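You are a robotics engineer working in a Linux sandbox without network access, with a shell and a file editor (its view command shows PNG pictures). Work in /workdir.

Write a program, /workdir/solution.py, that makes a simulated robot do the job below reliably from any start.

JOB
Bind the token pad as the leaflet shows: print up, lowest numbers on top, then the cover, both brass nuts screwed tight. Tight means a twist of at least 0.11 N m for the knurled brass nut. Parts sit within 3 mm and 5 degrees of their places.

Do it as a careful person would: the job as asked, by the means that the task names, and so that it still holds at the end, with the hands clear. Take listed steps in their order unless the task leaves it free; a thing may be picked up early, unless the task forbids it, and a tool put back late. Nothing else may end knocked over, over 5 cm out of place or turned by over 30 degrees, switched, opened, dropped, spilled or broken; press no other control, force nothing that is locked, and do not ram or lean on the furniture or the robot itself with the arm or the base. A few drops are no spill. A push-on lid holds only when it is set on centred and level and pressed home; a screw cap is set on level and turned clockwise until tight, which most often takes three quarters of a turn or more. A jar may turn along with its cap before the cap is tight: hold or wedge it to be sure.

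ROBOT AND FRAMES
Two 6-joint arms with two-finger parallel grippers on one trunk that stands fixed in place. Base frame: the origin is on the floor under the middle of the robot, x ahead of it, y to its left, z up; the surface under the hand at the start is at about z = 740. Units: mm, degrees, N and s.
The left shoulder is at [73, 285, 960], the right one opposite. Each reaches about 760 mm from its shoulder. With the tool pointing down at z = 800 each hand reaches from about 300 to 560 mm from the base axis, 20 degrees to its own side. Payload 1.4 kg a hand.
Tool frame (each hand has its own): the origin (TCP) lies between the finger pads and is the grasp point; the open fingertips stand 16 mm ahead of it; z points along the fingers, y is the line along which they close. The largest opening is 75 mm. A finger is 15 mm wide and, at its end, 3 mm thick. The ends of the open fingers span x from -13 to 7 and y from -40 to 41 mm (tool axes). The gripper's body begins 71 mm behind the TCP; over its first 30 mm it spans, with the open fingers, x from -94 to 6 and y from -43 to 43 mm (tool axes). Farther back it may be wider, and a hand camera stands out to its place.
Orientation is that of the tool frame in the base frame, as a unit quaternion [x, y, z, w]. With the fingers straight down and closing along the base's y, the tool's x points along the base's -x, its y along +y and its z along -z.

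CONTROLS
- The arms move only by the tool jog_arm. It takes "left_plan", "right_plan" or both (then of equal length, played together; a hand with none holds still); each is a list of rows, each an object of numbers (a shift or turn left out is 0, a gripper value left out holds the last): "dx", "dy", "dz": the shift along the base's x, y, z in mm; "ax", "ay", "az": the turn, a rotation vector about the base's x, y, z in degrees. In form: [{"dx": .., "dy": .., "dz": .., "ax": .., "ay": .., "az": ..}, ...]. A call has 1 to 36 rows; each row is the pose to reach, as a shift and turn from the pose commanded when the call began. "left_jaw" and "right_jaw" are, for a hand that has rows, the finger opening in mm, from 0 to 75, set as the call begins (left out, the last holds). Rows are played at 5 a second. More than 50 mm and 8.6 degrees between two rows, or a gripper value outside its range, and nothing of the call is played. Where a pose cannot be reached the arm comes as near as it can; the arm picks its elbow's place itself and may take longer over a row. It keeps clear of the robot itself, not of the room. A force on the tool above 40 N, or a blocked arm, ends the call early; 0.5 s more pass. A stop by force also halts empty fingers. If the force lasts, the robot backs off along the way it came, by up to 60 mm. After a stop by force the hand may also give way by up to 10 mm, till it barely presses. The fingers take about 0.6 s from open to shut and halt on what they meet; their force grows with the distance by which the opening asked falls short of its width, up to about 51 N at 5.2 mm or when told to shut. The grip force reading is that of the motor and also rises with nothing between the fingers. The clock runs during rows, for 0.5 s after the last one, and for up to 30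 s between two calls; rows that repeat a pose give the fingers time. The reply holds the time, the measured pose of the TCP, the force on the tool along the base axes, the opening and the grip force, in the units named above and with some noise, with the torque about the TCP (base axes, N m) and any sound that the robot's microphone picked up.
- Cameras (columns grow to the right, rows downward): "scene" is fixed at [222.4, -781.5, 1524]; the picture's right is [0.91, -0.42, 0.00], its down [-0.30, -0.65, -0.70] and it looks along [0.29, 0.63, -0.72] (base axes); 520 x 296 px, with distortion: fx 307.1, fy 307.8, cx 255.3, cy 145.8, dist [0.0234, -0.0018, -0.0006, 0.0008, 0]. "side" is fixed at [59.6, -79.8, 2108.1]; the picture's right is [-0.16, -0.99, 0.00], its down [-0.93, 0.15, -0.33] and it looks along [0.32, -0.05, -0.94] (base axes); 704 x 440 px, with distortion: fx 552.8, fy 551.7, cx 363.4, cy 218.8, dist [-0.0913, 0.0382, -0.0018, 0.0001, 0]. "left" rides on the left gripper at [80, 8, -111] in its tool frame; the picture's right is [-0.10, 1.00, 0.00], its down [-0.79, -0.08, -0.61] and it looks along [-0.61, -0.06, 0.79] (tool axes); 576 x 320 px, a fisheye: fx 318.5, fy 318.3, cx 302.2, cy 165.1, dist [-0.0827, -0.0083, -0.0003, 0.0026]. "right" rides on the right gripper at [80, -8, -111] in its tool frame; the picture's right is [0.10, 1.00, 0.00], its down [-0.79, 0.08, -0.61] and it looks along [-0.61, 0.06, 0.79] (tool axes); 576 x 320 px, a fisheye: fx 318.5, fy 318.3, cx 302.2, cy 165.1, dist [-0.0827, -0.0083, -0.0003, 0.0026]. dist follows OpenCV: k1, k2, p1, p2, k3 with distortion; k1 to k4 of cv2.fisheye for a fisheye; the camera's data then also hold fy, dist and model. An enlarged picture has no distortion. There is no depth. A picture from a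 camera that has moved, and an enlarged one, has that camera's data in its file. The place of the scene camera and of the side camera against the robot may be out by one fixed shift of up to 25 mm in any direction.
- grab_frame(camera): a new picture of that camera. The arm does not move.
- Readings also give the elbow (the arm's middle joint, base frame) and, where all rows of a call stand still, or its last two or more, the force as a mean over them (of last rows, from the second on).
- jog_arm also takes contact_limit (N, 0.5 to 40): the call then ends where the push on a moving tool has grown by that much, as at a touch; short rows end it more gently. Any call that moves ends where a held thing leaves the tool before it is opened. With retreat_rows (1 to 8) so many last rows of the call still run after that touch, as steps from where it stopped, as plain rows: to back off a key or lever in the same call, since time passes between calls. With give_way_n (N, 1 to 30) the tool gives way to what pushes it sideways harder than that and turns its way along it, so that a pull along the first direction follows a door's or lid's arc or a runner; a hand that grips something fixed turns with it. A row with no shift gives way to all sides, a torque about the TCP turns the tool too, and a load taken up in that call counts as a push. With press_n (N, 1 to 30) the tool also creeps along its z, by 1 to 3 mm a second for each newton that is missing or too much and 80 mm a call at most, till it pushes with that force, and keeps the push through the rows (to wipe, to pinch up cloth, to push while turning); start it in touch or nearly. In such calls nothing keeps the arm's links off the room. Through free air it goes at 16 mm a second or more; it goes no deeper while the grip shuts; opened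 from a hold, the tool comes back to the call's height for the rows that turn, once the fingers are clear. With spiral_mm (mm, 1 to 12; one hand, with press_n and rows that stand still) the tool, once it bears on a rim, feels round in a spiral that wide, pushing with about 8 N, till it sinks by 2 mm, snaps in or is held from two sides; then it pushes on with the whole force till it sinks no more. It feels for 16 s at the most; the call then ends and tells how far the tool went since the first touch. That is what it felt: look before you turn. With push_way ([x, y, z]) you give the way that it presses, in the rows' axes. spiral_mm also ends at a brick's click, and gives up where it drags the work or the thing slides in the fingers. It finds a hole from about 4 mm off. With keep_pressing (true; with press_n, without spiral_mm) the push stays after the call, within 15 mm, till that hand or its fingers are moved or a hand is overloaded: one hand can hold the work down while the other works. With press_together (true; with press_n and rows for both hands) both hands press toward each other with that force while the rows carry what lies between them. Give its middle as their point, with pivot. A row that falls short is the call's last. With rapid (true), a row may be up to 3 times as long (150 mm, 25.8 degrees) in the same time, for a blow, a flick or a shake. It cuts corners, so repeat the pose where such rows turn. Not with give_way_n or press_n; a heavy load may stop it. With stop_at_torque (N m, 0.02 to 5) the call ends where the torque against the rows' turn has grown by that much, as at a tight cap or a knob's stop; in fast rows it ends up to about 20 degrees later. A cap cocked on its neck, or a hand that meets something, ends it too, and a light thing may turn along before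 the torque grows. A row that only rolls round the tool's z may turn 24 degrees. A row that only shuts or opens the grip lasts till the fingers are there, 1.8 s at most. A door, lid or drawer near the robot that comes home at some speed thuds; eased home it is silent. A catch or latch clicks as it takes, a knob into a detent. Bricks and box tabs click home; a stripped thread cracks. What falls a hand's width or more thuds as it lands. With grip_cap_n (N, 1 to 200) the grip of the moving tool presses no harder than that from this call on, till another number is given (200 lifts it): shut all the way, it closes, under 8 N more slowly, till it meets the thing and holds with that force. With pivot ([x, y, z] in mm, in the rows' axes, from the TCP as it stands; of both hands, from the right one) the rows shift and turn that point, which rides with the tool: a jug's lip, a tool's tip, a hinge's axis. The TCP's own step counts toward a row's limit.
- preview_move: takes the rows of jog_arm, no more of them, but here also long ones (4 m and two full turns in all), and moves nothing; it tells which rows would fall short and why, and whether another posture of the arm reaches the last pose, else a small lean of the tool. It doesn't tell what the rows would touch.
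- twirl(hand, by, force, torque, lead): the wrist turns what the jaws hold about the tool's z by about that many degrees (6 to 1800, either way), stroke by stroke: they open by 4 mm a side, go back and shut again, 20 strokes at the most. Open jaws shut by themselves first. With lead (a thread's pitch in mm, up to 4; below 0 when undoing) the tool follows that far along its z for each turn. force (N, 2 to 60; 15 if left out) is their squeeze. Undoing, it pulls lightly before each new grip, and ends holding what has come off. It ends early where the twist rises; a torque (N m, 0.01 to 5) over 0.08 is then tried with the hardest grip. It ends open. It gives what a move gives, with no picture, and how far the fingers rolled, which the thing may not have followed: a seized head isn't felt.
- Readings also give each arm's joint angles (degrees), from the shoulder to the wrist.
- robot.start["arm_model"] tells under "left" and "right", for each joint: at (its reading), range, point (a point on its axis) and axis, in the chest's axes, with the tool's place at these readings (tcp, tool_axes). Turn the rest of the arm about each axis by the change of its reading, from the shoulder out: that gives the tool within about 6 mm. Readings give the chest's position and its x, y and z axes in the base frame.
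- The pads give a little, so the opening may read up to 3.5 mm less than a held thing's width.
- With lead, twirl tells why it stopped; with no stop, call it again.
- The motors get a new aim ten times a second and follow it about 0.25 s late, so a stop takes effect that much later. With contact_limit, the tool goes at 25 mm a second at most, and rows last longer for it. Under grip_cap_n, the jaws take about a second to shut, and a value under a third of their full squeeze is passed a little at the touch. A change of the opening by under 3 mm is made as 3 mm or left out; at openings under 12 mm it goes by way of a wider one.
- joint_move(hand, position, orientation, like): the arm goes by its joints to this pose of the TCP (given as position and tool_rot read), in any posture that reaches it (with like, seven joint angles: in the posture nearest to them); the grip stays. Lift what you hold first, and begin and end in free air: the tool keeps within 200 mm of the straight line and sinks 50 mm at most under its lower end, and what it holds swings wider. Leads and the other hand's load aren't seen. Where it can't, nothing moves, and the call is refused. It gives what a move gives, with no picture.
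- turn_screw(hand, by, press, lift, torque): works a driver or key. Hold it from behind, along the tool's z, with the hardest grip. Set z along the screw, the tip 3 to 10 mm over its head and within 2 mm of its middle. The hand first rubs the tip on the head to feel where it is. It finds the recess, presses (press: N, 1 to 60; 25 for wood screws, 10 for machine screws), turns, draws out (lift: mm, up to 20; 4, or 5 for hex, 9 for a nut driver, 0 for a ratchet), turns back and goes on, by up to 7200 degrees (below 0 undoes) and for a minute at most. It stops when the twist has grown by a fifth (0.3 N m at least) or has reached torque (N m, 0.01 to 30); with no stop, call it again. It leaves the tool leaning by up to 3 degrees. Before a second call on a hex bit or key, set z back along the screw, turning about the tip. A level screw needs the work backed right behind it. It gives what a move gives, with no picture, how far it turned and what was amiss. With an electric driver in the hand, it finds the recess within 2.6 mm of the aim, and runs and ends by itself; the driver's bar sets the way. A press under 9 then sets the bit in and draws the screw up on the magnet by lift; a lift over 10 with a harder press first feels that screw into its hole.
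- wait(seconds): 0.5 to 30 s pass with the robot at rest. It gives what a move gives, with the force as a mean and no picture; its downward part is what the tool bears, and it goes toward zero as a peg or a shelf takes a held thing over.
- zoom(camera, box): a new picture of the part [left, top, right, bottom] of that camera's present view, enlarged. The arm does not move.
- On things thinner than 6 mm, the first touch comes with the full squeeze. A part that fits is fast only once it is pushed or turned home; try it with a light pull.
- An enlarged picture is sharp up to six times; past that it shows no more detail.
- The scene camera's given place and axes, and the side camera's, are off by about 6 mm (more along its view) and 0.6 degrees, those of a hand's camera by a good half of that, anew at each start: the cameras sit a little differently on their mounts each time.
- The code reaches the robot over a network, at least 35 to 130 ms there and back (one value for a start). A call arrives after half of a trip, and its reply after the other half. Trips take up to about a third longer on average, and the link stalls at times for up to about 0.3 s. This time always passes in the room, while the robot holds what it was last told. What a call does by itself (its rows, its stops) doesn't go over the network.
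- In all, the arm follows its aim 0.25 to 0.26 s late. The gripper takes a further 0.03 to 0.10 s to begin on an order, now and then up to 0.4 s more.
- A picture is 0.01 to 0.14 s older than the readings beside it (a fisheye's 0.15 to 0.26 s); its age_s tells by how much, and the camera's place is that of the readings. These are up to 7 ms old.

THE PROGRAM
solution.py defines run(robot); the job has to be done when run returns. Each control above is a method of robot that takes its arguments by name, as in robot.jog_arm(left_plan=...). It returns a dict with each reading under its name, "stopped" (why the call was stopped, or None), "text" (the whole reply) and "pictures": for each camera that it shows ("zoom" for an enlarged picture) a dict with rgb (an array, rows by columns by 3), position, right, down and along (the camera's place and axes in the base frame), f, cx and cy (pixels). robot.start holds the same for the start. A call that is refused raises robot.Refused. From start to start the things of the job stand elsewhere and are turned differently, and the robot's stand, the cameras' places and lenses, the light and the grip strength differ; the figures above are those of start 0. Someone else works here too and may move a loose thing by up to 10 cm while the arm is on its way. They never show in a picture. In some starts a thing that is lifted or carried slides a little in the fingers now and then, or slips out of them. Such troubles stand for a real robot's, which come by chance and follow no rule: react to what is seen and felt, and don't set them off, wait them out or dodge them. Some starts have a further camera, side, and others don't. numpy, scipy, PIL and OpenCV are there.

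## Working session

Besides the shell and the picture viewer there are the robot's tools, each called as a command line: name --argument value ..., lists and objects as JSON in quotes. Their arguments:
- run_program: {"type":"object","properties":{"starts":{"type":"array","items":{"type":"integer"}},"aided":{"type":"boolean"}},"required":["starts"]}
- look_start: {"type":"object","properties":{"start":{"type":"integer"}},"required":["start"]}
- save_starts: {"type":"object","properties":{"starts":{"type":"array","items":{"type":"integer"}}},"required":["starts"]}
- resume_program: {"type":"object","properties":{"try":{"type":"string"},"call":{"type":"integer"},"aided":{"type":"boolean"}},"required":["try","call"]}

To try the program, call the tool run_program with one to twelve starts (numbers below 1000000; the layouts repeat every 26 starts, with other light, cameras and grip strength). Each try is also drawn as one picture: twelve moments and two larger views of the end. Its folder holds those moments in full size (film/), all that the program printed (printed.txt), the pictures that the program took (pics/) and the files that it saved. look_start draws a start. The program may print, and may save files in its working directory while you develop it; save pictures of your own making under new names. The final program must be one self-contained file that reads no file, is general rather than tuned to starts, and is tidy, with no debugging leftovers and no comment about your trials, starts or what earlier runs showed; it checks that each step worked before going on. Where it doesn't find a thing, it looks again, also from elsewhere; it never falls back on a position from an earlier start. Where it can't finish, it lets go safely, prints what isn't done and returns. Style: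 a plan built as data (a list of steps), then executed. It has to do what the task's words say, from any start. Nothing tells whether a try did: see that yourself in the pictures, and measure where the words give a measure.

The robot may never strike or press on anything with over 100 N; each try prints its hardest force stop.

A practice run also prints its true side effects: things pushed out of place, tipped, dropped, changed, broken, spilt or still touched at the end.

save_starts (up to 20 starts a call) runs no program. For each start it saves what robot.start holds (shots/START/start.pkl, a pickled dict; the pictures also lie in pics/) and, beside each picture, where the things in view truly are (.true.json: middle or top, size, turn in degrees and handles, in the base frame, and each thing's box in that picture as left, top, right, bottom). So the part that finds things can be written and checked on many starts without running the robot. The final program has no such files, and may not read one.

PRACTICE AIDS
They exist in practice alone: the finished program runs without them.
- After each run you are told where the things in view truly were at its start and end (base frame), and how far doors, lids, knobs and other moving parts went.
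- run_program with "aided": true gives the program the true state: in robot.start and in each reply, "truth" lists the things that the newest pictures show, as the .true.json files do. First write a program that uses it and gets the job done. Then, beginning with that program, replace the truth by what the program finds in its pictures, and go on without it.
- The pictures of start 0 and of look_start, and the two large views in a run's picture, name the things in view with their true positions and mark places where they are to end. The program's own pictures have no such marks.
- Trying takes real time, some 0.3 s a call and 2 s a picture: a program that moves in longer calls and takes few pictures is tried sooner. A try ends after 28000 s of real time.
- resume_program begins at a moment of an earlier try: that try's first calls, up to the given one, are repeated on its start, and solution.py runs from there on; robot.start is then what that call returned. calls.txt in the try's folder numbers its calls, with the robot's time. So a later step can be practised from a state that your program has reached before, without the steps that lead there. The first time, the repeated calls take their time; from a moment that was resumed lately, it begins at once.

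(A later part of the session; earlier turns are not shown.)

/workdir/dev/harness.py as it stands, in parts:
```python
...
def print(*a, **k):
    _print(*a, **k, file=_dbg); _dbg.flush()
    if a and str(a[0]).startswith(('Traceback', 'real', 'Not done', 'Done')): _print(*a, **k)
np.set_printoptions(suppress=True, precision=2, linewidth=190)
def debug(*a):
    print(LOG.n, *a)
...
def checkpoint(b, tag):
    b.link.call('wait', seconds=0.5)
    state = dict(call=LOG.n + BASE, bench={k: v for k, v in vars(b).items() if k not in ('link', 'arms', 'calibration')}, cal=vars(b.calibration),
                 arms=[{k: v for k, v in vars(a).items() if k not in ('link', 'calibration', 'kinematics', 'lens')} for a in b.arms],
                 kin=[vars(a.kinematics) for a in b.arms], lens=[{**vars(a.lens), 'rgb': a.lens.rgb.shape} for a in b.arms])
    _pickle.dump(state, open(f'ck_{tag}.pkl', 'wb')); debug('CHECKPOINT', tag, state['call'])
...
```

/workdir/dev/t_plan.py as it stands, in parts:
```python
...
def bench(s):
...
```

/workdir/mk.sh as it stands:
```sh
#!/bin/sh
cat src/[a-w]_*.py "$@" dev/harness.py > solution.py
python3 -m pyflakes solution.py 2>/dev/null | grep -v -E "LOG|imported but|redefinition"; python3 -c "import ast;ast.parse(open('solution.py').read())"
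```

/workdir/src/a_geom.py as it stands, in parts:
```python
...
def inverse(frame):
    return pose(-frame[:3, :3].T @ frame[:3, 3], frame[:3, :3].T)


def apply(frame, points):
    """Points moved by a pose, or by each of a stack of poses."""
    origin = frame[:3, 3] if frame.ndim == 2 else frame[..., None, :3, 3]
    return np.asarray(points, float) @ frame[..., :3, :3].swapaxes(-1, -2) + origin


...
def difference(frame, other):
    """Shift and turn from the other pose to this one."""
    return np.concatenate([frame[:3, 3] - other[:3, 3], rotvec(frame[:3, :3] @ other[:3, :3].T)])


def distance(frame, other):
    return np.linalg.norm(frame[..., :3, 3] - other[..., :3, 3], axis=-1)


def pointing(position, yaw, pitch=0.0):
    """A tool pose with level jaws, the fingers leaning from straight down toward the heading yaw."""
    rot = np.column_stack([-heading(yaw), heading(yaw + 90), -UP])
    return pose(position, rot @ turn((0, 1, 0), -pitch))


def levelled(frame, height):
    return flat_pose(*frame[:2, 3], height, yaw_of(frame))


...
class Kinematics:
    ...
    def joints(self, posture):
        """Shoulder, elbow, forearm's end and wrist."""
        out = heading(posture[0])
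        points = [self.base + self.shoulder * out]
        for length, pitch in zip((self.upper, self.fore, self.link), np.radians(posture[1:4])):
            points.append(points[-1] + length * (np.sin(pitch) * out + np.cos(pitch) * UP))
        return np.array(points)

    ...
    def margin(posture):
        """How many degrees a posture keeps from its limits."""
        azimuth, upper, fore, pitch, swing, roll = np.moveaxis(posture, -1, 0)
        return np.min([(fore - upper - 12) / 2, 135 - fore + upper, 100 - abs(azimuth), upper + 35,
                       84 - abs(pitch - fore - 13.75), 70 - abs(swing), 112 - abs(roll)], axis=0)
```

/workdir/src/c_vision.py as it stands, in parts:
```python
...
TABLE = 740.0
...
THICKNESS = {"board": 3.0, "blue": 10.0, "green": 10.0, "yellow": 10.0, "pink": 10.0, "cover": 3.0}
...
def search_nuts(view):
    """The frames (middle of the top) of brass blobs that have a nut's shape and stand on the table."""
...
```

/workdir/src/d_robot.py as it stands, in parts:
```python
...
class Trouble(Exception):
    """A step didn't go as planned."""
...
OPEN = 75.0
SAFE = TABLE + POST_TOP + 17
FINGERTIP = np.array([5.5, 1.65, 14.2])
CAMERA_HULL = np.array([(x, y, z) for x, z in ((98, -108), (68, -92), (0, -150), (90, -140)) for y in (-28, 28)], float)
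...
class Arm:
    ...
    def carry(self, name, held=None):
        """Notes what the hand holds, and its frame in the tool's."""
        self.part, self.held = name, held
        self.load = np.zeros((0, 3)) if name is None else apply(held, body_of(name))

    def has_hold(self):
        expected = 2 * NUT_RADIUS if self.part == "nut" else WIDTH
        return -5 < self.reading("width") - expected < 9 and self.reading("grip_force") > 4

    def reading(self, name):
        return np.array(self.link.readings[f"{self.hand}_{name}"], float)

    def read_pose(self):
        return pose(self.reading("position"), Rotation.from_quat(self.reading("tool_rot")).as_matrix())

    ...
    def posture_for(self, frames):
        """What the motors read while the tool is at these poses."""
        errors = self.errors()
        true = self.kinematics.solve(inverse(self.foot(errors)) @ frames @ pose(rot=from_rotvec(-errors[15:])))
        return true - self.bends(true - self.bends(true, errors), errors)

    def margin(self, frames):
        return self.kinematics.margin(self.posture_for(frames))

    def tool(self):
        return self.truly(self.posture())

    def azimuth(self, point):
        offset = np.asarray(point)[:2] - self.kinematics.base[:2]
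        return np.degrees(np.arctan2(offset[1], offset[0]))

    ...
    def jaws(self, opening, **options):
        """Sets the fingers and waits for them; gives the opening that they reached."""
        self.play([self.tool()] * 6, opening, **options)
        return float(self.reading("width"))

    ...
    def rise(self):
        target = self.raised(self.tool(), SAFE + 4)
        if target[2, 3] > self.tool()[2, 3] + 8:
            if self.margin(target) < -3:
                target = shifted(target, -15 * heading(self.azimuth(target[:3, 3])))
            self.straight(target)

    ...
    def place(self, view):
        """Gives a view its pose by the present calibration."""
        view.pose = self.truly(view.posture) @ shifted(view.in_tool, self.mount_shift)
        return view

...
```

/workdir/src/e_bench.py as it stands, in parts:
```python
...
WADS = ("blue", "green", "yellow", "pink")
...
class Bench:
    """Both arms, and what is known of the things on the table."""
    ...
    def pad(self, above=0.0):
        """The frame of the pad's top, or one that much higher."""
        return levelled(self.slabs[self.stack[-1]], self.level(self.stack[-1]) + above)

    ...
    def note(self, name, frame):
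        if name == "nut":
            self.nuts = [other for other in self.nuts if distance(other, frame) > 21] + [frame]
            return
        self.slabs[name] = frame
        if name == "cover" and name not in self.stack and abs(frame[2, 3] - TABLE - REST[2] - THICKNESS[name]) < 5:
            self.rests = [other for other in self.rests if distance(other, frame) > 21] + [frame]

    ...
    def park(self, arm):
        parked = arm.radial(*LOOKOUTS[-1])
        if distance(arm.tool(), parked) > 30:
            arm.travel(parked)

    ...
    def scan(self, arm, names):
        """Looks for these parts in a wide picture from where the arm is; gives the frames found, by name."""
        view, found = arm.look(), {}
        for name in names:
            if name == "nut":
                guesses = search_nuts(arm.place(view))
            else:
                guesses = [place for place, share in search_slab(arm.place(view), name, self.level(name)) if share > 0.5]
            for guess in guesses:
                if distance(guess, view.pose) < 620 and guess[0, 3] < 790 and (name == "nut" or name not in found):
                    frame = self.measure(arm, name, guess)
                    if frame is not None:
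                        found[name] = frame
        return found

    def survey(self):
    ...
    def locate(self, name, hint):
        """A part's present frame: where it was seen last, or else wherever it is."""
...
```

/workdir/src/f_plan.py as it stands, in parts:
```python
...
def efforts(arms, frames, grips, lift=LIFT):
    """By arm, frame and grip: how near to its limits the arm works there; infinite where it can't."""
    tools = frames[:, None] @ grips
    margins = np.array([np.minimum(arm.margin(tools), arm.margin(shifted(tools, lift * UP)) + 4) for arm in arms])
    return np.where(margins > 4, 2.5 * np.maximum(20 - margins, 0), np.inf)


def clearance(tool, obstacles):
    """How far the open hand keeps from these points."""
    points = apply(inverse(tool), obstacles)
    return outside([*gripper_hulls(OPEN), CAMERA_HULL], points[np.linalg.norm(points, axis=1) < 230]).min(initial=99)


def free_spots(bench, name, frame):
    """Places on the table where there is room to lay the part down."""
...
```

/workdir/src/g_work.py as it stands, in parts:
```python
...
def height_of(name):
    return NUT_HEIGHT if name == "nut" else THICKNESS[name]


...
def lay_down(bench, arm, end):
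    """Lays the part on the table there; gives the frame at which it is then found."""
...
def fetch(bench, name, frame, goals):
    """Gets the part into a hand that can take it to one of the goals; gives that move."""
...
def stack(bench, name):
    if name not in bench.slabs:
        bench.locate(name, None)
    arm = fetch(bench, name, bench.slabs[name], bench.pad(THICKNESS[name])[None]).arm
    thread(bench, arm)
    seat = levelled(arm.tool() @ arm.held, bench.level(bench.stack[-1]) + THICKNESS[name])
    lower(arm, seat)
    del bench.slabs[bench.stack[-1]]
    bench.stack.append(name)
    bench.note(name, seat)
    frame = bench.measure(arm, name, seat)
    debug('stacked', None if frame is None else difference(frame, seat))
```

```bash
cd /workdir && wc -l solution.py; grep -v " cal " runs/013_start0/dbg.txt | tail -70 | head -52 | cut -c1-260; echo; grep -v " cal " runs/013_start4/dbg.txt | tail -32 | head -16| cut -c1-200
```

```text
1388 solution.py
25 fit left yellow True [1. 1. 1. 1. 1. 1.] [340.42 -57.23 748.95] 60.51 tilt 0.38 [0.98 0.56]
26 fit left board True [1.   1.   0.89 1.   0.   0.  ] [ 503.54 -177.16  743.29] -77.26 tilt 0.1 [0.93 1.  ]
27 fit left cover True [1.   0.67 0.86 0.98 1.   1.  ] [ 610.46 -175.39  757.91] -84.23 tilt 0.27 [0.95 1.  ]
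28 round [659.4  180.37 751.  ] tilt 0.0 score 0.93 found 1.0 err 0.087
32 fit left blue True [1. 1. 1. 1. 1. 1.] [618.25  27.23 747.36] -123.97 tilt 0.32 [0.95 0.69]
33 fit left yellow True [1. 1. 1. 1. 1. 1.] [337.64 -60.17 748.16] 60.07 tilt 0.3 [0.99 0.58]
34 fit left board True [0.92 1.   0.8  1.   0.   0.  ] [ 501.97 -179.46  741.67] -77.34 tilt 0.11 [0.93 1.  ]
35 round [658.18 178.27 751.  ] tilt 0.0 score 0.92 found 1.0 err 0.093
39 round [658.26 178.85 751.  ] tilt 0.0 score 0.93 found 1.0 err 0.083
45 tips right [-4.11 -0.14  2.19] [0.02]
48 tips right [  4.79   7.87 -27.56] [120.31]
52 tips right [-4.33 -0.48  2.3 ] [0.02]
56 fit right green True [1. 1. 1. 1. 1. 1.] [ 315.95 -293.29  749.92] 171.35 tilt 1.42 [0.97 0.67]
57 fit right yellow True [1. 1. 1. 1. 1. 1.] [341.95 -62.43 749.17] 57.56 tilt 0.35 [0.96 0.61]
58 fit right pink True [0.   1.   0.3  0.82 1.   0.  ] [ 485.09 -464.62  749.86] -11.73 tilt 0.19 [0.56 0.61]
59 fit right board False [0.96 0.   0.52 0.57 0.   0.  ] [ 498.26 -179.62  743.67] -77.69 tilt 0.2 [0.55 1.  ]
63 fit right yellow True [0.62 1.   1.   0.73 1.   1.  ] [333.73 -59.83 751.64] 59.87 tilt 0.93 [0.87 0.67]
64 fit right board True [1.   1.   0.91 1.   0.   0.  ] [ 497.61 -179.9   742.44] -77.36 tilt 0.33 [0.92 1.  ]
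68 fit right blue False [1.   0.   0.86 0.61 0.   1.  ] [614.22  21.07 748.9 ] -124.26 tilt 0.27 [0.76 0.56]
69 fit right yellow True [1. 1. 1. 1. 1. 1.] [334.2  -62.98 750.37] 59.96 tilt 0.25 [0.96 0.67]
70 fit right board True [0.96 0.96 0.91 1.   0.   0.  ] [ 498.13 -179.88  742.86] -77.44 tilt 0.29 [0.92 1.  ]
74 fit right blue True [1.   0.25 0.64 1.   0.   1.  ] [615.04  21.63 749.58] -124.12 tilt 0.16 [0.74 0.61]
75 fit right yellow True [1. 1. 1. 1. 1. 1.] [335.44 -62.5  749.89] 59.99 tilt 0.12 [0.98 0.69]
76 fit right board True [1.   1.   0.93 1.   0.   0.  ] [ 497.88 -179.15  743.53] -77.61 tilt 0.33 [0.92 1.  ]
77 fit right cover True [1. 1. 1. 1. 1. 1.] [ 607.16 -180.26  756.5 ] -84.62 tilt 0.37 [0.97 1.  ]
78 round [ 668.48 -484.83  751.  ] tilt 0.0 score 0.93 found 1.0 err 0.096
82 fit right pink True [1. 1. 1. 1. 1. 1.] [ 486.48 -464.08  749.92] -11.5 tilt 0.08 [0.95 0.56]
83 fit right board True [1.   1.   0.91 1.   0.   0.  ] [ 498.37 -179.35  743.09] -77.43 tilt 0.22 [0.92 1.  ]
84 fit right cover True [0.96 1.   1.   0.95 0.88 0.94] [ 606.53 -180.99  757.04] -84.95 tilt 0.71 [0.98 1.  ]
85 round [ 669.5 -485.1  751. ] tilt 0.0 score 0.92 found 1.0 err 0.094
86 CHECKPOINT survey 86
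86 nuts [array([658.26, 178.85, 751.  ]), array([ 669.5, -485.1,  751. ])]
86 move blue False right 62 grip [ 6.36 -0.    8.76] 180 45 to [280.  90. 750.] -160
90 fit right blue True [1.   0.88 1.   1.   1.   1.  ] [615.36  23.2  752.18] -124.07 tilt 0.43 [0.97 0.72]
93 fit right blue True [1.   0.79 1.   1.   1.   1.  ] [615.03  22.43 749.85] -124.13 tilt 0.17 [0.94 0.81]
94 at grasp [ 0.55  0.41  2.14  0.22 -0.35 -0.01] [0.4 0.1 1. ]
96 shut [ 0.38  0.51 -1.98  0.05  0.03  0.3 ] 53.2 19.0
100 fit right blue True [1.   0.92 0.55 0.61 0.5  0.62] [609.79  19.18 826.7 ] -124.18 tilt 1.69 []
100 inhand [ 0.19 -0.28 -0.   -0.21 -0.1   0.12]
101 SHORT ["right hand out of reach, approached as far as the arm can: row 18 (row 18: the arm would meet the robot's body; short by 4.0 mm and 0.0 degrees)"]
101 travel miss [-2.43  4.73 22.47 -0.36 -1.8  -0.04]
102 SHORT ["right hand out of reach, approached as far as the arm can: row 1 (row 1: the arm would meet the robot's body; short by 4.0 mm and 1.0 degrees)"]
102 travel miss [-2.13  4.54 22.38 -0.47 -1.82 -0.09]
103 SHORT ["right hand out of reach, approached as far as the arm can: row 1 (row 1: the arm would meet the robot's body; short by 4.0 mm and 1.0 degrees)"]
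103 travel miss [-2.13  4.54 22.38 -0.47 -1.82 -0.09]
104 SHORT ["right hand out of reach, approached as far as the arm can: row 1 (row 1: the arm would meet the robot's body; short by 4.0 mm and 1.0 degrees)"]
104 travel miss [-2.3   3.82 20.69 -0.24 -1.27  0.04]
Traceback (most recent call last):
  File "solution.py", line 1348, in run
    _run(L)
    ~~~~^^^
  File "solution.py", line 1318, in run

69 round [455.58 -74.72 751.  ] tilt 0.0 score 0.87 found 0.99 err 0.121
73 fit right green True [1.   0.83 1.   1.   1.   1.  ] [ 551.16 -468.63  752.4 ] 142.5 tilt 0.47 [0.95 0.69]
74 fit right yellow True [1. 1. 1. 1. 1. 1.] [435.21 120.01 748.88] 89.6 tilt 0.14 [0.98 0.61]
75 fit right pink True [1. 1. 1. 1. 1. 1.] [ 574.08 -171.28  750.47] 117.98 tilt 0.28 [0.98 0.53]
76 fit right cover True [1.   1.   0.77 1.   0.81 0.94] [607.6   -7.22 758.36] -90.39 tilt 0.3 [0.97 0.97]
77 round [456.21 -74.95 751.  ] tilt 0.0 score 0.89 found 1.0 err 0.119
81 fit right green True [1. 1. 1. 1. 1. 1.] [ 551.91 -468.31  750.18] 142.43 tilt 0.38 [0.97 0.58]
82 fit right pink True [1. 1. 1. 1. 1. 1.] [ 574.42 -171.56  750.57] 118.09 tilt 0.19 [0.96 0.58]
83 fit right cover False [0.   0.75 0.   0.09 0.   0.  ] [ 795.87 -229.58  756.97] 96.56 tilt 0.23 [0.68 0.  ]
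84 CHECKPOINT survey 84
84 nuts [array([492.31, -68.76, 751.  ]), array([462.96, 394.08, 751.  ]), array([456.21, -74.95, 751.  ])]
84 move blue False left 116 grip [-6.17 -1.54  8.76] 14 45 to [280.  30. 750.] -140
87 fit left blue True [0.96 1.   1.   1.   1.   1.  ] [629.65 160.94 756.75] -87.92 tilt 0.62 [0.98 0.61]
90 fit left blue True [0.92 0.   0.68 0.09 0.   1.  ] [570.32 240.45 749.2 ] -86.57 tilt 0.27 [0.45 0.56]
Traceback (most recent call last):
  File "solution.py", line 1348, in run
```

```bash
cd /workdir && python3 -c "
import cv2
im=cv2.imread('start0/pics/000_scene.png'); im=cv2.resize(im,None,fx=2,fy=2,interpolation=cv2.INTER_CUBIC); cv2.imwrite('dev/t.png',im)"
cat > dev/e9.py <<'E'

def run(robot):
    import re
    b=Bench(robot); L,R=b.arms
    for a in b.arms: b.park(a)
    a=R; start=a.read_pose()
    for pitch in (0,20,45):
      for z in (758,850):
        for y in (-450,-300,-150,0,100):
            fr=[]
            for x in range(400,100,-10):
                p=np.array([x,y,z]); fr.append(pointing(p,a.azimuth(p),pitch))
            rows=[dict(zip(("dx","dy","dz","ax","ay","az"),difference(f,start).round(2).tolist())) for f in fr]
            try: t=robot.preview_move(right_plan=rows)['text']
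            except robot.Refused as e: t=str(e)
            m=re.search(r'row (\d+): the arm would meet',t)
            if pitch==45 and z==758 and y==0: debug(t)
            if m:
                f=fr[int(m.group(1))-1]; P=apply(f,CAMERA_HULL)
                debug(pitch,z,y,'x',f[0,3],'cam min x',P[:,0].min().round(),'z',P[:,2].min().round(),'margin',a.margin(f).round(), 'joints',a.kinematics.joints(a.posture_for(f))[2:].round().ravel())
            else: debug(pitch,z,y,t[:150].replace('\n',' '))
E
./mk.sh dev/e9.py
```

```text
(no output)
```

View /workdir/dev/t.png

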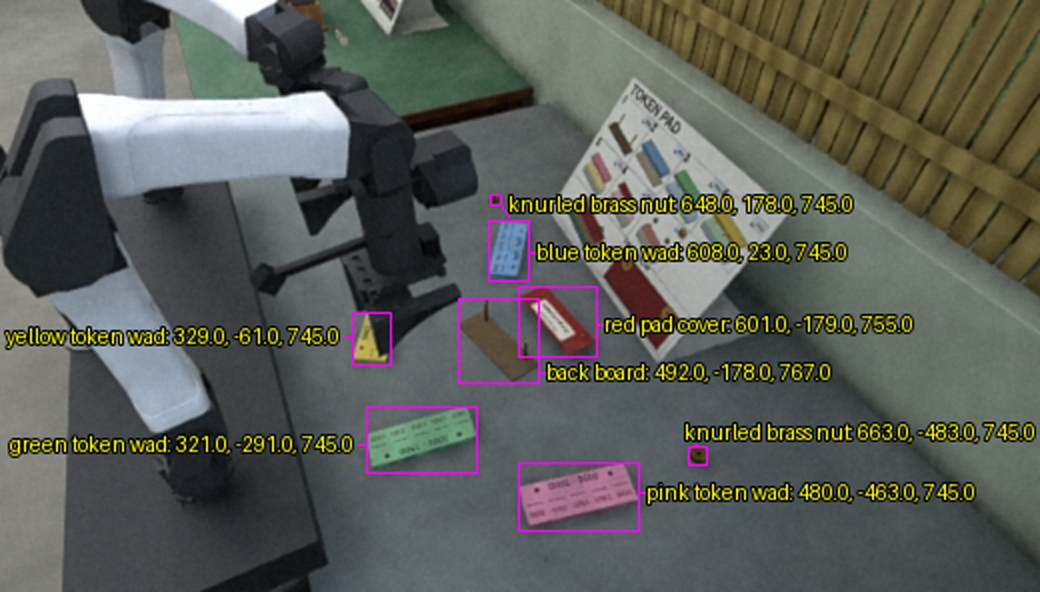

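run_program --starts '[0]'

```text
start 0: the program ran to its end; ended at 10 s after 32 calls; force stops 0; side effects: none; picture: runs/014_start0/film.png
truly, at the start (base frame, mm): back board middle [492.0, -178.0, 767.0], turned -77.0 degrees; blue token wad middle [608.0, 23.0, 745.0], turned -124.0 degrees; green token wad middle [321.0, -291.0, 745.0], turned 174.0 degrees; yellow token wad middle [329.0, -61.0, 745.0], turned 60.0 degrees; pink token wad middle [480.0, -463.0, 745.0], turned -11.0 degrees; red pad cover middle [601.0, -179.0, 755.0], turned -84.0 degrees; knurled brass nut middle [648.0, 178.0, 745.0], turned -53.0 degrees; knurled brass nut middle [663.0, -483.0, 745.0], turned 33.0 degrees; cover rest middle [601.0, -179.0, 747.0], turned -84.0 degrees
truly, at the end (base frame, mm): back board middle [492.0, -178.0, 767.0], turned -77.0 degrees; blue token wad middle [608.0, 23.0, 745.0], turned -124.0 degrees; green token wad middle [321.0, -291.0, 745.0], turned 174.0 degrees; yellow token wad middle [329.0, -61.0, 745.0], turned 60.0 degrees; pink token wad middle [480.0, -463.0, 745.0], turned -11.0 degrees; red pad cover middle [601.0, -179.0, 755.0], turned -84.0 degrees; knurled brass nut middle [648.0, 178.0, 745.0], turned -53.0 degrees; knurled brass nut middle [663.0, -483.0, 745.0], turned 33.0 degrees; cover rest middle [601.0, -179.0, 747.0], turned -84.0 degrees
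real 9 calls 32
```

```bash
cd /workdir && cat runs/014_start0/dbg.txt | cut -c1-330
```

```text
3 0 758 -450 x 150.0 cam min x 76.0 z 850.0 margin 1.0 joints [ 173. -488.  998.  173. -488.  924.]
4 0 758 -300 x 200.0 cam min x 102.0 z 850.0 margin -7.0 joints [ 244. -300.  998.  244. -300.  924.]
5 0 758 -150 x 210.0 cam min x 121.0 z 850.0 margin 10.0 joints [ 241. -119.  998.  241. -119.  924.]
6 0 758 0 x 210.0 cam min x 141.0 z 850.0 margin 37.0 joints [230.  39. 998. 230.  39. 924.]
7 0 758 100 right hand would fall short: row 1, 2, 3, 4, 5, 19, 20, 21, 22, 23, 24, 25, 26, 27, 28, 29, 30 (row 1: the arm can't take that pose from this posture;
8 0 850 -450 x 130.0 cam min x 63.0 z 942.0 margin 8.0 joints [ 149. -490. 1090.  149. -490. 1016.]
9 0 850 -300 x 220.0 cam min x 122.0 z 942.0 margin 7.0 joints [ 264. -300. 1090.  264. -300. 1016.]
10 0 850 -150 x 190.0 cam min x 105.0 z 942.0 margin 15.0 joints [ 219. -117. 1090.  219. -117. 1016.]
11 0 850 0 x 200.0 cam min x 133.0 z 942.0 margin 32.0 joints [ 219.   40. 1090.  219.   40. 1016.]
12 0 850 100 right hand would fall short: row 1, 2, 3, 4, 5, 6, 7, 8, 21, 22, 23, 24, 25, 26, 27, 28, 29, 30 (row 1: joint 4 at its end (1 is at the shoulder); sho
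13 20 758 -450 x 280.0 cam min x 155.0 z 821.0 margin 3.0 joints [ 246. -427.  999.  267. -441.  929.]
14 20 758 -300 x 300.0 cam min x 168.0 z 821.0 margin -3.0 joints [ 259. -300.  999.  284. -300.  929.]
15 20 758 -150 x 270.0 cam min x 146.0 z 821.0 margin 1.0 joints [ 237. -174.  999.  257. -159.  929.]
16 20 758 0 x 230.0 cam min x 140.0 z 821.0 margin 22.0 joints [210. -36. 999. 222. -13. 929.]
17 20 758 100 x 220.0 cam min x 145.0 z 821.0 margin 32.0 joints [205.  62. 999. 214.  86. 929.]
18 20 850 -450 x 190.0 cam min x 82.0 z 913.0 margin -2.0 joints [ 163. -419. 1091.  180. -438. 1021.]
19 20 850 -300 x 250.0 cam min x 118.0 z 913.0 margin -3.0 joints [ 209. -300. 1091.  234. -300. 1021.]
20 20 850 -150 x 190.0 cam min x 82.0 z 913.0 margin -2.0 joints [ 163. -181. 1091.  180. -162. 1021.]
21 20 850 0 x 200.0 cam min x 119.0 z 913.0 margin 26.0 joints [ 183.  -37. 1091.  193.  -14. 1021.]
22 20 850 100 x 200.0 cam min x 130.0 z 913.0 margin 29.0 joints [ 186.   61. 1091.  195.   85. 1021.]
23 45 758 -450 x 300.0 cam min x 147.0 z 765.0 margin -17.0 joints [ 182. -376.  959.  227. -404.  907.]
24 45 758 -300 x 310.0 cam min x 147.0 z 765.0 margin -25.0 joints [ 171. -300.  959.  224. -300.  907.]
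25 45 758 -150 x 290.0 cam min x 138.0 z 765.0 margin -19.0 joints [ 174. -226.  959.  218. -197.  907.]
26 right hand would fall short: row 17, 18, 19, 20, 21, 22, 23, 24, 25, 26, 27, 28, 29, 30 (row 17: the arm would meet the robot's body; short by 11.0 mm and 2.0 degrees; no clear posture reaches the last pose from here)
26 45 758 0 x 240.0 cam min x 132.0 z 765.0 margin -2.0 joints [ 169. -119.  959.  195.  -74.  907.]
27 45 758 100 x 230.0 cam min x 141.0 z 765.0 margin 20.0 joints [176. -28. 959. 196.  20. 907.]
28 45 850 -450 x 230.0 cam min x 90.0 z 857.0 margin -20.0 joints [ 126. -358. 1051.  165. -393.  999.]
29 45 850 -300 x 250.0 cam min x 87.0 z 857.0 margin -24.0 joints [ 111. -300. 1051.  164. -300.  999.]
30 45 850 -150 x 210.0 cam min x 75.0 z 857.0 margin -22.0 joints [ 112. -248. 1051.  149. -211.  999.]
31 45 850 0 x 210.0 cam min x 112.0 z 857.0 margin 0.0 joints [ 148. -124. 1051.  171.  -77.  999.]
32 45 850 100 x 210.0 cam min x 127.0 z 857.0 margin 22.0 joints [ 161.  -30. 1051.  180.   19.  999.]
real 9 calls 32
```

```bash
cd /workdir && python3 - <<'E'
p='src/d_robot.py'; s=open(p).read()
s=s.replace('''        return self.kinematics.margin(self.posture_for(frames))
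''','''        """How well the arm keeps from its limits at these poses, and the camera from the robot's stand."""
        camera = apply(frames, CAMERA_HULL)
        room = (camera[..., 0] - STAND_FRONT + 0.6 * np.maximum(camera[..., 2] - 820, 0)).min(-1)
        return np.minimum(self.kinematics.margin(self.posture_for(frames)), room / 2)
''')
s=s.replace('''FINGERTIP =''','''STAND_FRONT = 152.0
FINGERTIP =''',1)
open(p,'w').write(s)
p='src/e_bench.py'; s=open(p).read()
s=s.replace('''                guesses = search_nuts(arm.place(view))
''','''                guesses = search_nuts(arm.place(view))
                self.nuts = [nut for nut in self.nuts if all(distance(nut, guess) > 70 for guess in guesses)]
''')
open(p,'w').write(s)
p='src/g_work.py'; s=open(p).read()
s=s.replace('''    if name not in bench.slabs:
        bench.locate(name, None)
    arm = fetch(bench, name, bench.slabs[name], bench.pad(THICKNESS[name])[None]).arm
''','''    frame = bench.locate(name, bench.slabs.get(name))
    arm = fetch(bench, name, frame, bench.pad(THICKNESS[name])[None]).arm
''')
s+='''

def let_go(bench):
    """Empties both hands, laying down what they still hold, and lifts them clear."""
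    for arm in bench.arms:
        name = arm.part
        if name:
            frame = levelled(arm.tool() @ arm.held, TABLE + height_of(name))
            if arm.has_hold():
                arm.rise()
                spots, costs = free_spots(bench, name, frame)
                costs = costs + efforts([arm], spots, inverse(arm.held)[None]).ravel() + 0.1 * distance(spots, frame)
                obstacles = bench.obstacles(name, frame)
                for spot in spots[np.argsort(costs)[:200]]:
                    if clearance(spot @ inverse(arm.held), obstacles) > 5:
                        lay_down(bench, arm, spot)
                        break
            else:
                bench.note(name, frame)
        arm.carry(None)
        if arm.reading("width") < OPEN - 4:
            arm.jaws(OPEN)
        arm.rise()


def attempt(bench, action, *arguments):
    for number in range(6):
        try:
            if number:
                let_go(bench)
                bench.locate(bench.stack[-1], bench.slabs.get(bench.stack[-1]))
            return action(bench, *arguments)
        except Trouble as trouble:
            print(f"Trouble: {trouble}")
    raise Trouble("it went wrong again and again")
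'''
open(p,'w').write(s)
E
sed -i "s/startswith(('Traceback', /startswith(('Traceback', 'Trouble', /" dev/harness.py
cat > dev/e8.py <<'E'

def run(robot):
    b=Bench(robot)
    b.survey(); checkpoint(b,'survey')
    debug('nuts',[n[:3,3] for n in b.nuts])
    for name in (*WADS,'cover'):
        attempt(b,stack,name); checkpoint(b,name)
E
./mk.sh dev/e8.py
```

```text
(no output)
```

run_program --starts '[0,4]'

```text
start 0: the program ran to its end; ended at 534 s after 358 calls; force stops 0; side effects: vr pad green is still touched; picture: runs/015_start0/film.png
truly, at the start (base frame, mm): back board middle [492.0, -178.0, 767.0], turned -77.0 degrees; blue token wad middle [608.0, 23.0, 745.0], turned -124.0 degrees; green token wad middle [321.0, -291.0, 745.0], turned 174.0 degrees; yellow token wad middle [329.0, -61.0, 745.0], turned 60.0 degrees; pink token wad middle [480.0, -463.0, 745.0], turned -11.0 degrees; red pad cover middle [601.0, -179.0, 755.0], turned -84.0 degrees; knurled brass nut middle [648.0, 178.0, 745.0], turned -53.0 degrees; knurled brass nut middle [663.0, -483.0, 745.0], turned 33.0 degrees; cover rest middle [601.0, -179.0, 747.0], turned -84.0 degrees
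truly, at the end (base frame, mm): back board middle [492.0, -179.0, 767.0], turned -78.0 degrees; blue token wad middle [492.0, -179.0, 749.0], turned -77.0 degrees; green token wad middle [334.0, -299.0, 816.0], turned -160.0 degrees; yellow token wad middle [329.0, -61.0, 745.0], turned 60.0 degrees; pink token wad middle [480.0, -463.0, 745.0], turned -11.0 degrees; red pad cover middle [601.0, -179.0, 755.0], turned -84.0 degrees; knurled brass nut middle [648.0, 178.0, 745.0], turned -53.0 degrees; knurled brass nut middle [663.0, -483.0, 745.0], turned 33.0 degrees
Trouble: the blue slipped from the right hand
Trouble: the posts can't be seen past the hand
Trouble: the posts can't be seen past the hand
Trouble: the posts can't be seen past the hand
Trouble: the posts can't be seen past the hand
Trouble: the posts can't be seen past the hand
Trouble: the posts can't be seen past the hand
Trouble: the posts can't be seen past the hand
Traceback (most recent call last):
  File "solution.py", line 1387, in run
    _run(L)
    ~~~~^^^
  File "solution.py", line 1357, in run
    attempt(b,stack,name); checkpoint(b,name)
    ~~~~~~~^^^^^^^^^^^^^^
  File "solution.py", line 1350, in attempt
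    raise Trouble("it went wrong again and again")
<run_path>.Trouble: it went wrong again and again

real 394 calls 358

start 4: the program ran to its end; ended at 611 s after 524 calls; force stops 0; side effects: vr pad yellow is still touched; picture: runs/015_start4/film.png
truly, at the start (base frame, mm): back board middle [306.0, -128.0, 767.0], turned -129.0 degrees; blue token wad middle [628.0, 156.0, 745.0], turned -88.0 degrees; green token wad middle [553.0, -471.0, 745.0], turned 143.0 degrees; yellow token wad middle [435.0, 115.0, 745.0], turned 90.0 degrees; pink token wad middle [576.0, -175.0, 745.0], turned 118.0 degrees; red pad cover middle [610.0, -10.0, 755.0], turned -90.0 degrees; knurled brass nut middle [457.0, 386.0, 745.0], turned 126.0 degrees; knurled brass nut middle [457.0, -80.0, 745.0], turned -7.0 degrees
truly, at the end (base frame, mm): back board middle [311.0, -128.0, 767.0], turned -130.0 degrees; blue token wad middle [312.0, -128.0, 749.0], turned -130.0 degrees; green token wad middle [312.0, -128.0, 788.0], turned -130.0 degrees; yellow token wad middle [240.0, -58.0, 819.0], turned -130.0 degrees; pink token wad middle [576.0, -175.0, 745.0], turned 118.0 degrees; red pad cover middle [610.0, -10.0, 755.0], turned -90.0 degrees; knurled brass nut middle [457.0, 386.0, 745.0], turned 126.0 degrees; knurled brass nut middle [457.0, -80.0, 745.0], turned -7.0 degrees; cover rest middle [610.0, -10.0, 747.0], turned -90.0 degrees
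Trouble: the yellow doesn't go onto the posts
Trouble: the yellow doesn't go onto the posts
Trouble: the yellow doesn't go onto the posts
Trouble: the yellow doesn't go onto the posts
Trouble: the yellow doesn't go onto the posts
Trouble: the yellow doesn't go onto the posts
Traceback (most recent call last):
  File "solution.py", line 1387, in run
    _run(L)
    ~~~~^^^
  File "solution.py", line 1357, in run
    attempt(b,stack,name); checkpoint(b,name)
    ~~~~~~~^^^^^^^^^^^^^^
  File "solution.py", line 1350, in attempt
    raise Trouble("it went wrong again and again")
<run_path>.Trouble: it went wrong again and again

real 535 calls 524
```

```bash
cd /workdir && grep -v " cal " runs/015_start0/dbg.txt | sed -n '/CHECKPOINT survey/,$p' | head -90 | cut -c1-200
```

```text
85 CHECKPOINT survey 85
85 nuts [array([ 669.72, -485.52,  751.  ])]
88 fit left blue True [1.   0.42 1.   0.98 1.   1.  ] [616.39  21.49 750.94] -124.06 tilt 0.31 [0.96 0.61]
88 move blue False right 64 grip [ 6.36 -0.    8.76] 180 45 to [280. 120. 750.] -40
92 fit right blue True [1.   0.83 1.   1.   1.   1.  ] [615.11  23.04 751.39] -124.05 tilt 0.38 [0.98 0.69]
95 fit right blue True [1.   0.83 1.   1.   1.   1.  ] [615.25  22.05 749.86] -124.18 tilt 0.15 [0.93 0.78]
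96 at grasp [-0.25 -0.07  0.52 -0.1   0.16  0.26] [-4.1 -2.   0.6]
97 shut [ 0.25 -0.17  0.02 -0.19  0.11  0.22] 53.1 19.0
101 fit right blue True [0.96 0.88 0.59 0.68 0.69 0.75] [610.13  18.9  826.96] -124.07 tilt 1.67 []
101 inhand [-0.51  0.25  0.22 -0.17 -0.05  0.22]
102 travel miss [ 4.38  1.98 12.06  0.69  0.04  0.13]
105 fit right blue True [0.96 0.83 0.52 0.73 1.   0.75] [279.44 119.1  821.66] -40.27 tilt 0.23 []
105 inhand [ 0.12  0.38 -0.49 -0.02 -0.13 -0.03]
107 lowered [ 0.11  0.68  2.84  0.41 -0.23 -0.09] [-0.2 -0.5 -0.2]
112 fit right blue True [1.   0.96 1.   1.   1.   1.  ] [279.62 120.74 750.73] -40.08 tilt 0.38 [0.99 0.75]
112 move blue True right 0 grip [0.  0.  8.5] 180 0 to [ 498.6  -179.63  753.  ] -77
115 fit right blue True [1. 1. 1. 1. 1. 1.] [280.36 119.85 750.78] -40.08 tilt 0.31 [0.98 0.61]
118 fit right blue True [1.   0.96 1.   1.   1.   1.  ] [280.54 119.9  750.19] -40.08 tilt 0.31 [0.98 0.64]
119 at grasp [ 0.77  0.33  0.64 -0.07  0.09  0.1 ] [0.6 1.3 1.1]
120 shut [-0.2  -0.58 -1.67 -0.09  0.34 -0.05] 53.5 19.8
122 STOPPED stopped in row 5 (right hand): the held thing left the tool; the commanded pose is now the measured one
Trouble: the blue slipped from the right hand
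126 fit right board True [0.54 1.   0.86 1.   0.   0.  ] [ 499.26 -179.5   743.97] -77.48 tilt 0.19 [0.92 1.  ]
130 fit left blue True [1. 1. 1. 1. 1. 1.] [280.01 116.54 749.95] -40.2 tilt 0.15 [0.96 0.61]
130 move blue True right 0 grip [0.  0.  8.5] 180 0 to [ 499.17 -179.48  753.  ] -77
135 fit right blue True [1. 1. 1. 1. 1. 1.] [279.35 116.04 750.21] -40.2 tilt 0.18 [0.96 0.64]
138 fit right blue True [1.   0.96 1.   1.   1.   1.  ] [279.16 116.18 750.12] -40.24 tilt 0.24 [0.98 0.64]
139 at grasp [0.1  0.79 0.14 0.38 0.08 0.15] [-0.9 -0.6  1. ]
140 shut [-0.69 -0.52 -1.57  0.28  0.12  0.41] 53.5 20.0
144 fit right blue True [1.   0.92 0.57 0.68 1.   1.  ] [277.76 113.6  827.71] -40.12 tilt 0.5 []
144 inhand [-0.25 -0.92  0.62  0.34  0.03  0.13]
Trouble: the posts can't be seen past the hand
146 travel miss [-1.51 -2.54 -8.24 -0.67  0.14 -0.28]
150 fit right blue True [1.   0.96 0.55 0.7  1.   1.  ] [280.86 121.73 830.63] 160.27 tilt 0.64 []
150 inhand [-0.33  0.16  0.18 -0.1   0.11  0.08]
152 lowered [ 0.34  0.12 -0.09  0.17 -0.03  0.04] [-0.4  0.8 -0.4]
157 fit right blue True [1. 1. 1. 1. 1. 1.] [280.53 120.3  750.56] 159.99 tilt 0.12 [0.97 0.61]
160 fit right board True [0.58 1.   0.86 1.   0.   0.  ] [ 498.56 -179.59  743.66] -77.39 tilt 0.12 [0.9 1. ]
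164 fit left blue True [1. 1. 1. 1. 1. 1.] [281.23 120.89 750.64] 160.02 tilt 0.33 [0.97 0.61]
164 move blue True right 0 grip [0.  0.  8.5] 360 0 to [ 498.56 -179.57  753.  ] -77
169 fit right blue True [1. 1. 1. 1. 1. 1.] [281.19 119.81 749.86] 160.0 tilt 0.22 [0.96 0.61]
172 fit right blue True [1. 1. 1. 1. 1. 1.] [281.23 120.03 749.73] 159.95 tilt 0.2 [0.97 0.58]
173 at grasp [ 0.48  0.74 -0.49  0.16 -0.1   0.06] [ 0.3 -1.2  0.7]
174 shut [ 0.09 -0.97 -1.29  0.05 -0.08 -0.07] 53.5 20.0
178 fit right blue True [0.92 1.   0.66 0.59 1.   1.  ] [280.6  117.59 827.85] 159.92 tilt 0.8 []
178 inhand [ 0.02  0.81  0.06  0.17 -0.04 -0.15]
182 fit right blue True [1.   1.   0.73 0.68 1.   1.  ] [ 419.76 -220.5   820.11] -77.86 tilt 1.81 []
182 inhand [ 0.35  0.4  -6.43 -0.19 -1.14 -0.02]
183 round [ 504.5  -125.07  795.  ] tilt 0.0 score 0.86 found 1.0 err 0.107
184 round [ 527.14 -226.17  795.  ] tilt 0.0 score 0.87 found 1.0 err 0.09
184 posts 103.61252881839292 [ 1.13  0.12 -0.55]
185 settle True [0.44 0.22 0.67 0.47 0.23 0.31]
186 settle False [ 0.64  0.22  0.27  0.67  0.23 -0.09]
187 settle False [-0.16 -0.28  1.18 -0.13 -0.27  0.81]
189 fit right blue True [1.   1.   0.73 0.68 1.   1.  ] [ 499.63 -179.73  809.95] -77.38 tilt 0.13 []
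189 inhand [ 0.01  0.08  0.1  -0.19 -0.11 -0.02]
190 entered [-0.56  0.33 -0.54  0.13  0.32  0.02] [ 0.3 -0.8  0.2]
192 fit right blue True [1.   1.   0.75 0.64 1.   1.  ] [ 498.68 -178.82  796.48] -77.34 tilt 0.39 []
192 inhand [-0.35 -0.41 -0.02  0.01 -0.28  0.04]
194 lowered [ 0.52 -0.08 -1.46  0.13  0.21  0.  ] [-2.6 -0.7  5.2]
199 fit right blue True [0.83 1.   0.95 1.   0.31 0.75] [ 499.32 -179.11  753.9 ] -77.33 tilt 0.24 [0.91 0.58]
199 stacked [ 0.69 -0.19  0.73 -0.   -0.22  0.01]
200 CHECKPOINT blue 200
203 fit right green True [1. 1. 1. 1. 1. 1.] [ 327.81 -292.2   749.62] 173.92 tilt 0.11 [0.96 0.64]
203 move green True right 0 grip [0.  0.  8.5] 180 0 to [ 499.37 -179.01  763.  ] -77
206 fit right green True [1. 1. 1. 1. 1. 1.] [ 327.26 -292.05  749.3 ] 173.9 tilt 0.05 [0.96 0.67]
209 fit right green True [1.   0.96 1.   1.   1.   1.  ] [ 327.3  -291.58  749.61] 173.99 tilt 0.11 [0.97 0.67]
210 at grasp [-1.09 -1.01 -0.5   0.27  0.42 -0.11] [-1.   0.5  0.9]
211 shut [-0.69 -0.4  -1.6   0.28  0.42 -0.11] 53.5 20.1
215 fit right green True [1.   0.92 0.57 0.66 1.   1.  ] [ 326.45 -291.34  825.66] 173.91 tilt 0.19 []
215 inhand [ 0.13  0.45  0.03 -0.01 -0.02 -0.2 ]
Trouble: the posts can't be seen past the hand
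218 fit right green True [1.   0.96 0.52 0.68 1.   1.  ] [ 342.32 -299.62  827.12] -120.0 tilt 0.4 []
218 inhand [ 0.26  0.33 -0.05  0.03 -0.09  0.  ]
220 lowered [-1.71 -0.55 -0.57  0.22  0.45  0.16] [-2.8  0.4  2. ]
225 fit right green True [1. 1. 1. 1. 1. 1.] [ 337.85 -300.38  749.82] -119.84 tilt 0.2 [0.95 0.69]
228 fit right blue True [0.54 1.   0.86 1.   0.75 0.69] [ 499.1  -181.18  753.5 ] -77.51 tilt 0.15 [0.92 0.58]
231 fit right green True [1. 1. 1. 1. 1. 1.] [ 338.09 -300.39  750.16] -119.96 tilt 0.14 [0.99 0.61]
231 move green True right 0 grip [0.  0.  8.5] 180 0 to [ 499.12 -181.18  763.  ] -78
234 fit right green True [1. 1. 1. 1. 1. 1.] [ 338.21 -301.04  749.74] -120.0 tilt 0.18 [0.96 0.67]
237 fit right green True [1.   0.92 1.   1.   1.   1.  ] [ 338.23 -300.78  750.07] -119.94 tilt 0.11 [0.97 0.64]
238 at grasp [-1.05  0.66  0.81  0.1   0.08  0.19] [ 0.2 -0.2  0.7]
239 shut [-1.35  0.65 -0.16  0.21 -0.12  0.04] 53.5 20.0
244 fit right green True [1.   0.88 0.61 0.7  1.   1.  ] [ 336.24 -300.09  825.49] -119.85 tilt 0.28 []
244 inhand [-0.95 -1.33 -0.18  0.18 -0.08  0.09]
Trouble: the posts can't be seen past the hand
247 fit right green True [1.   0.88 0.59 0.7  1.   1.  ] [ 341.69 -299.83  827.06] -160.1 tilt 0.36 []
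247 inhand [ 0.04 -0.01  0.34 -0.3   0.2  -0.  ]
249 lowered [0.27 0.31 0.05 0.23 0.07 0.04] [ 0.   0.  -0.2]
254 fit right green True [1. 1. 1. 1. 1. 1.] [ 340.19 -300.06  749.99] -160.02 tilt 0.06 [0.97 0.61]
```

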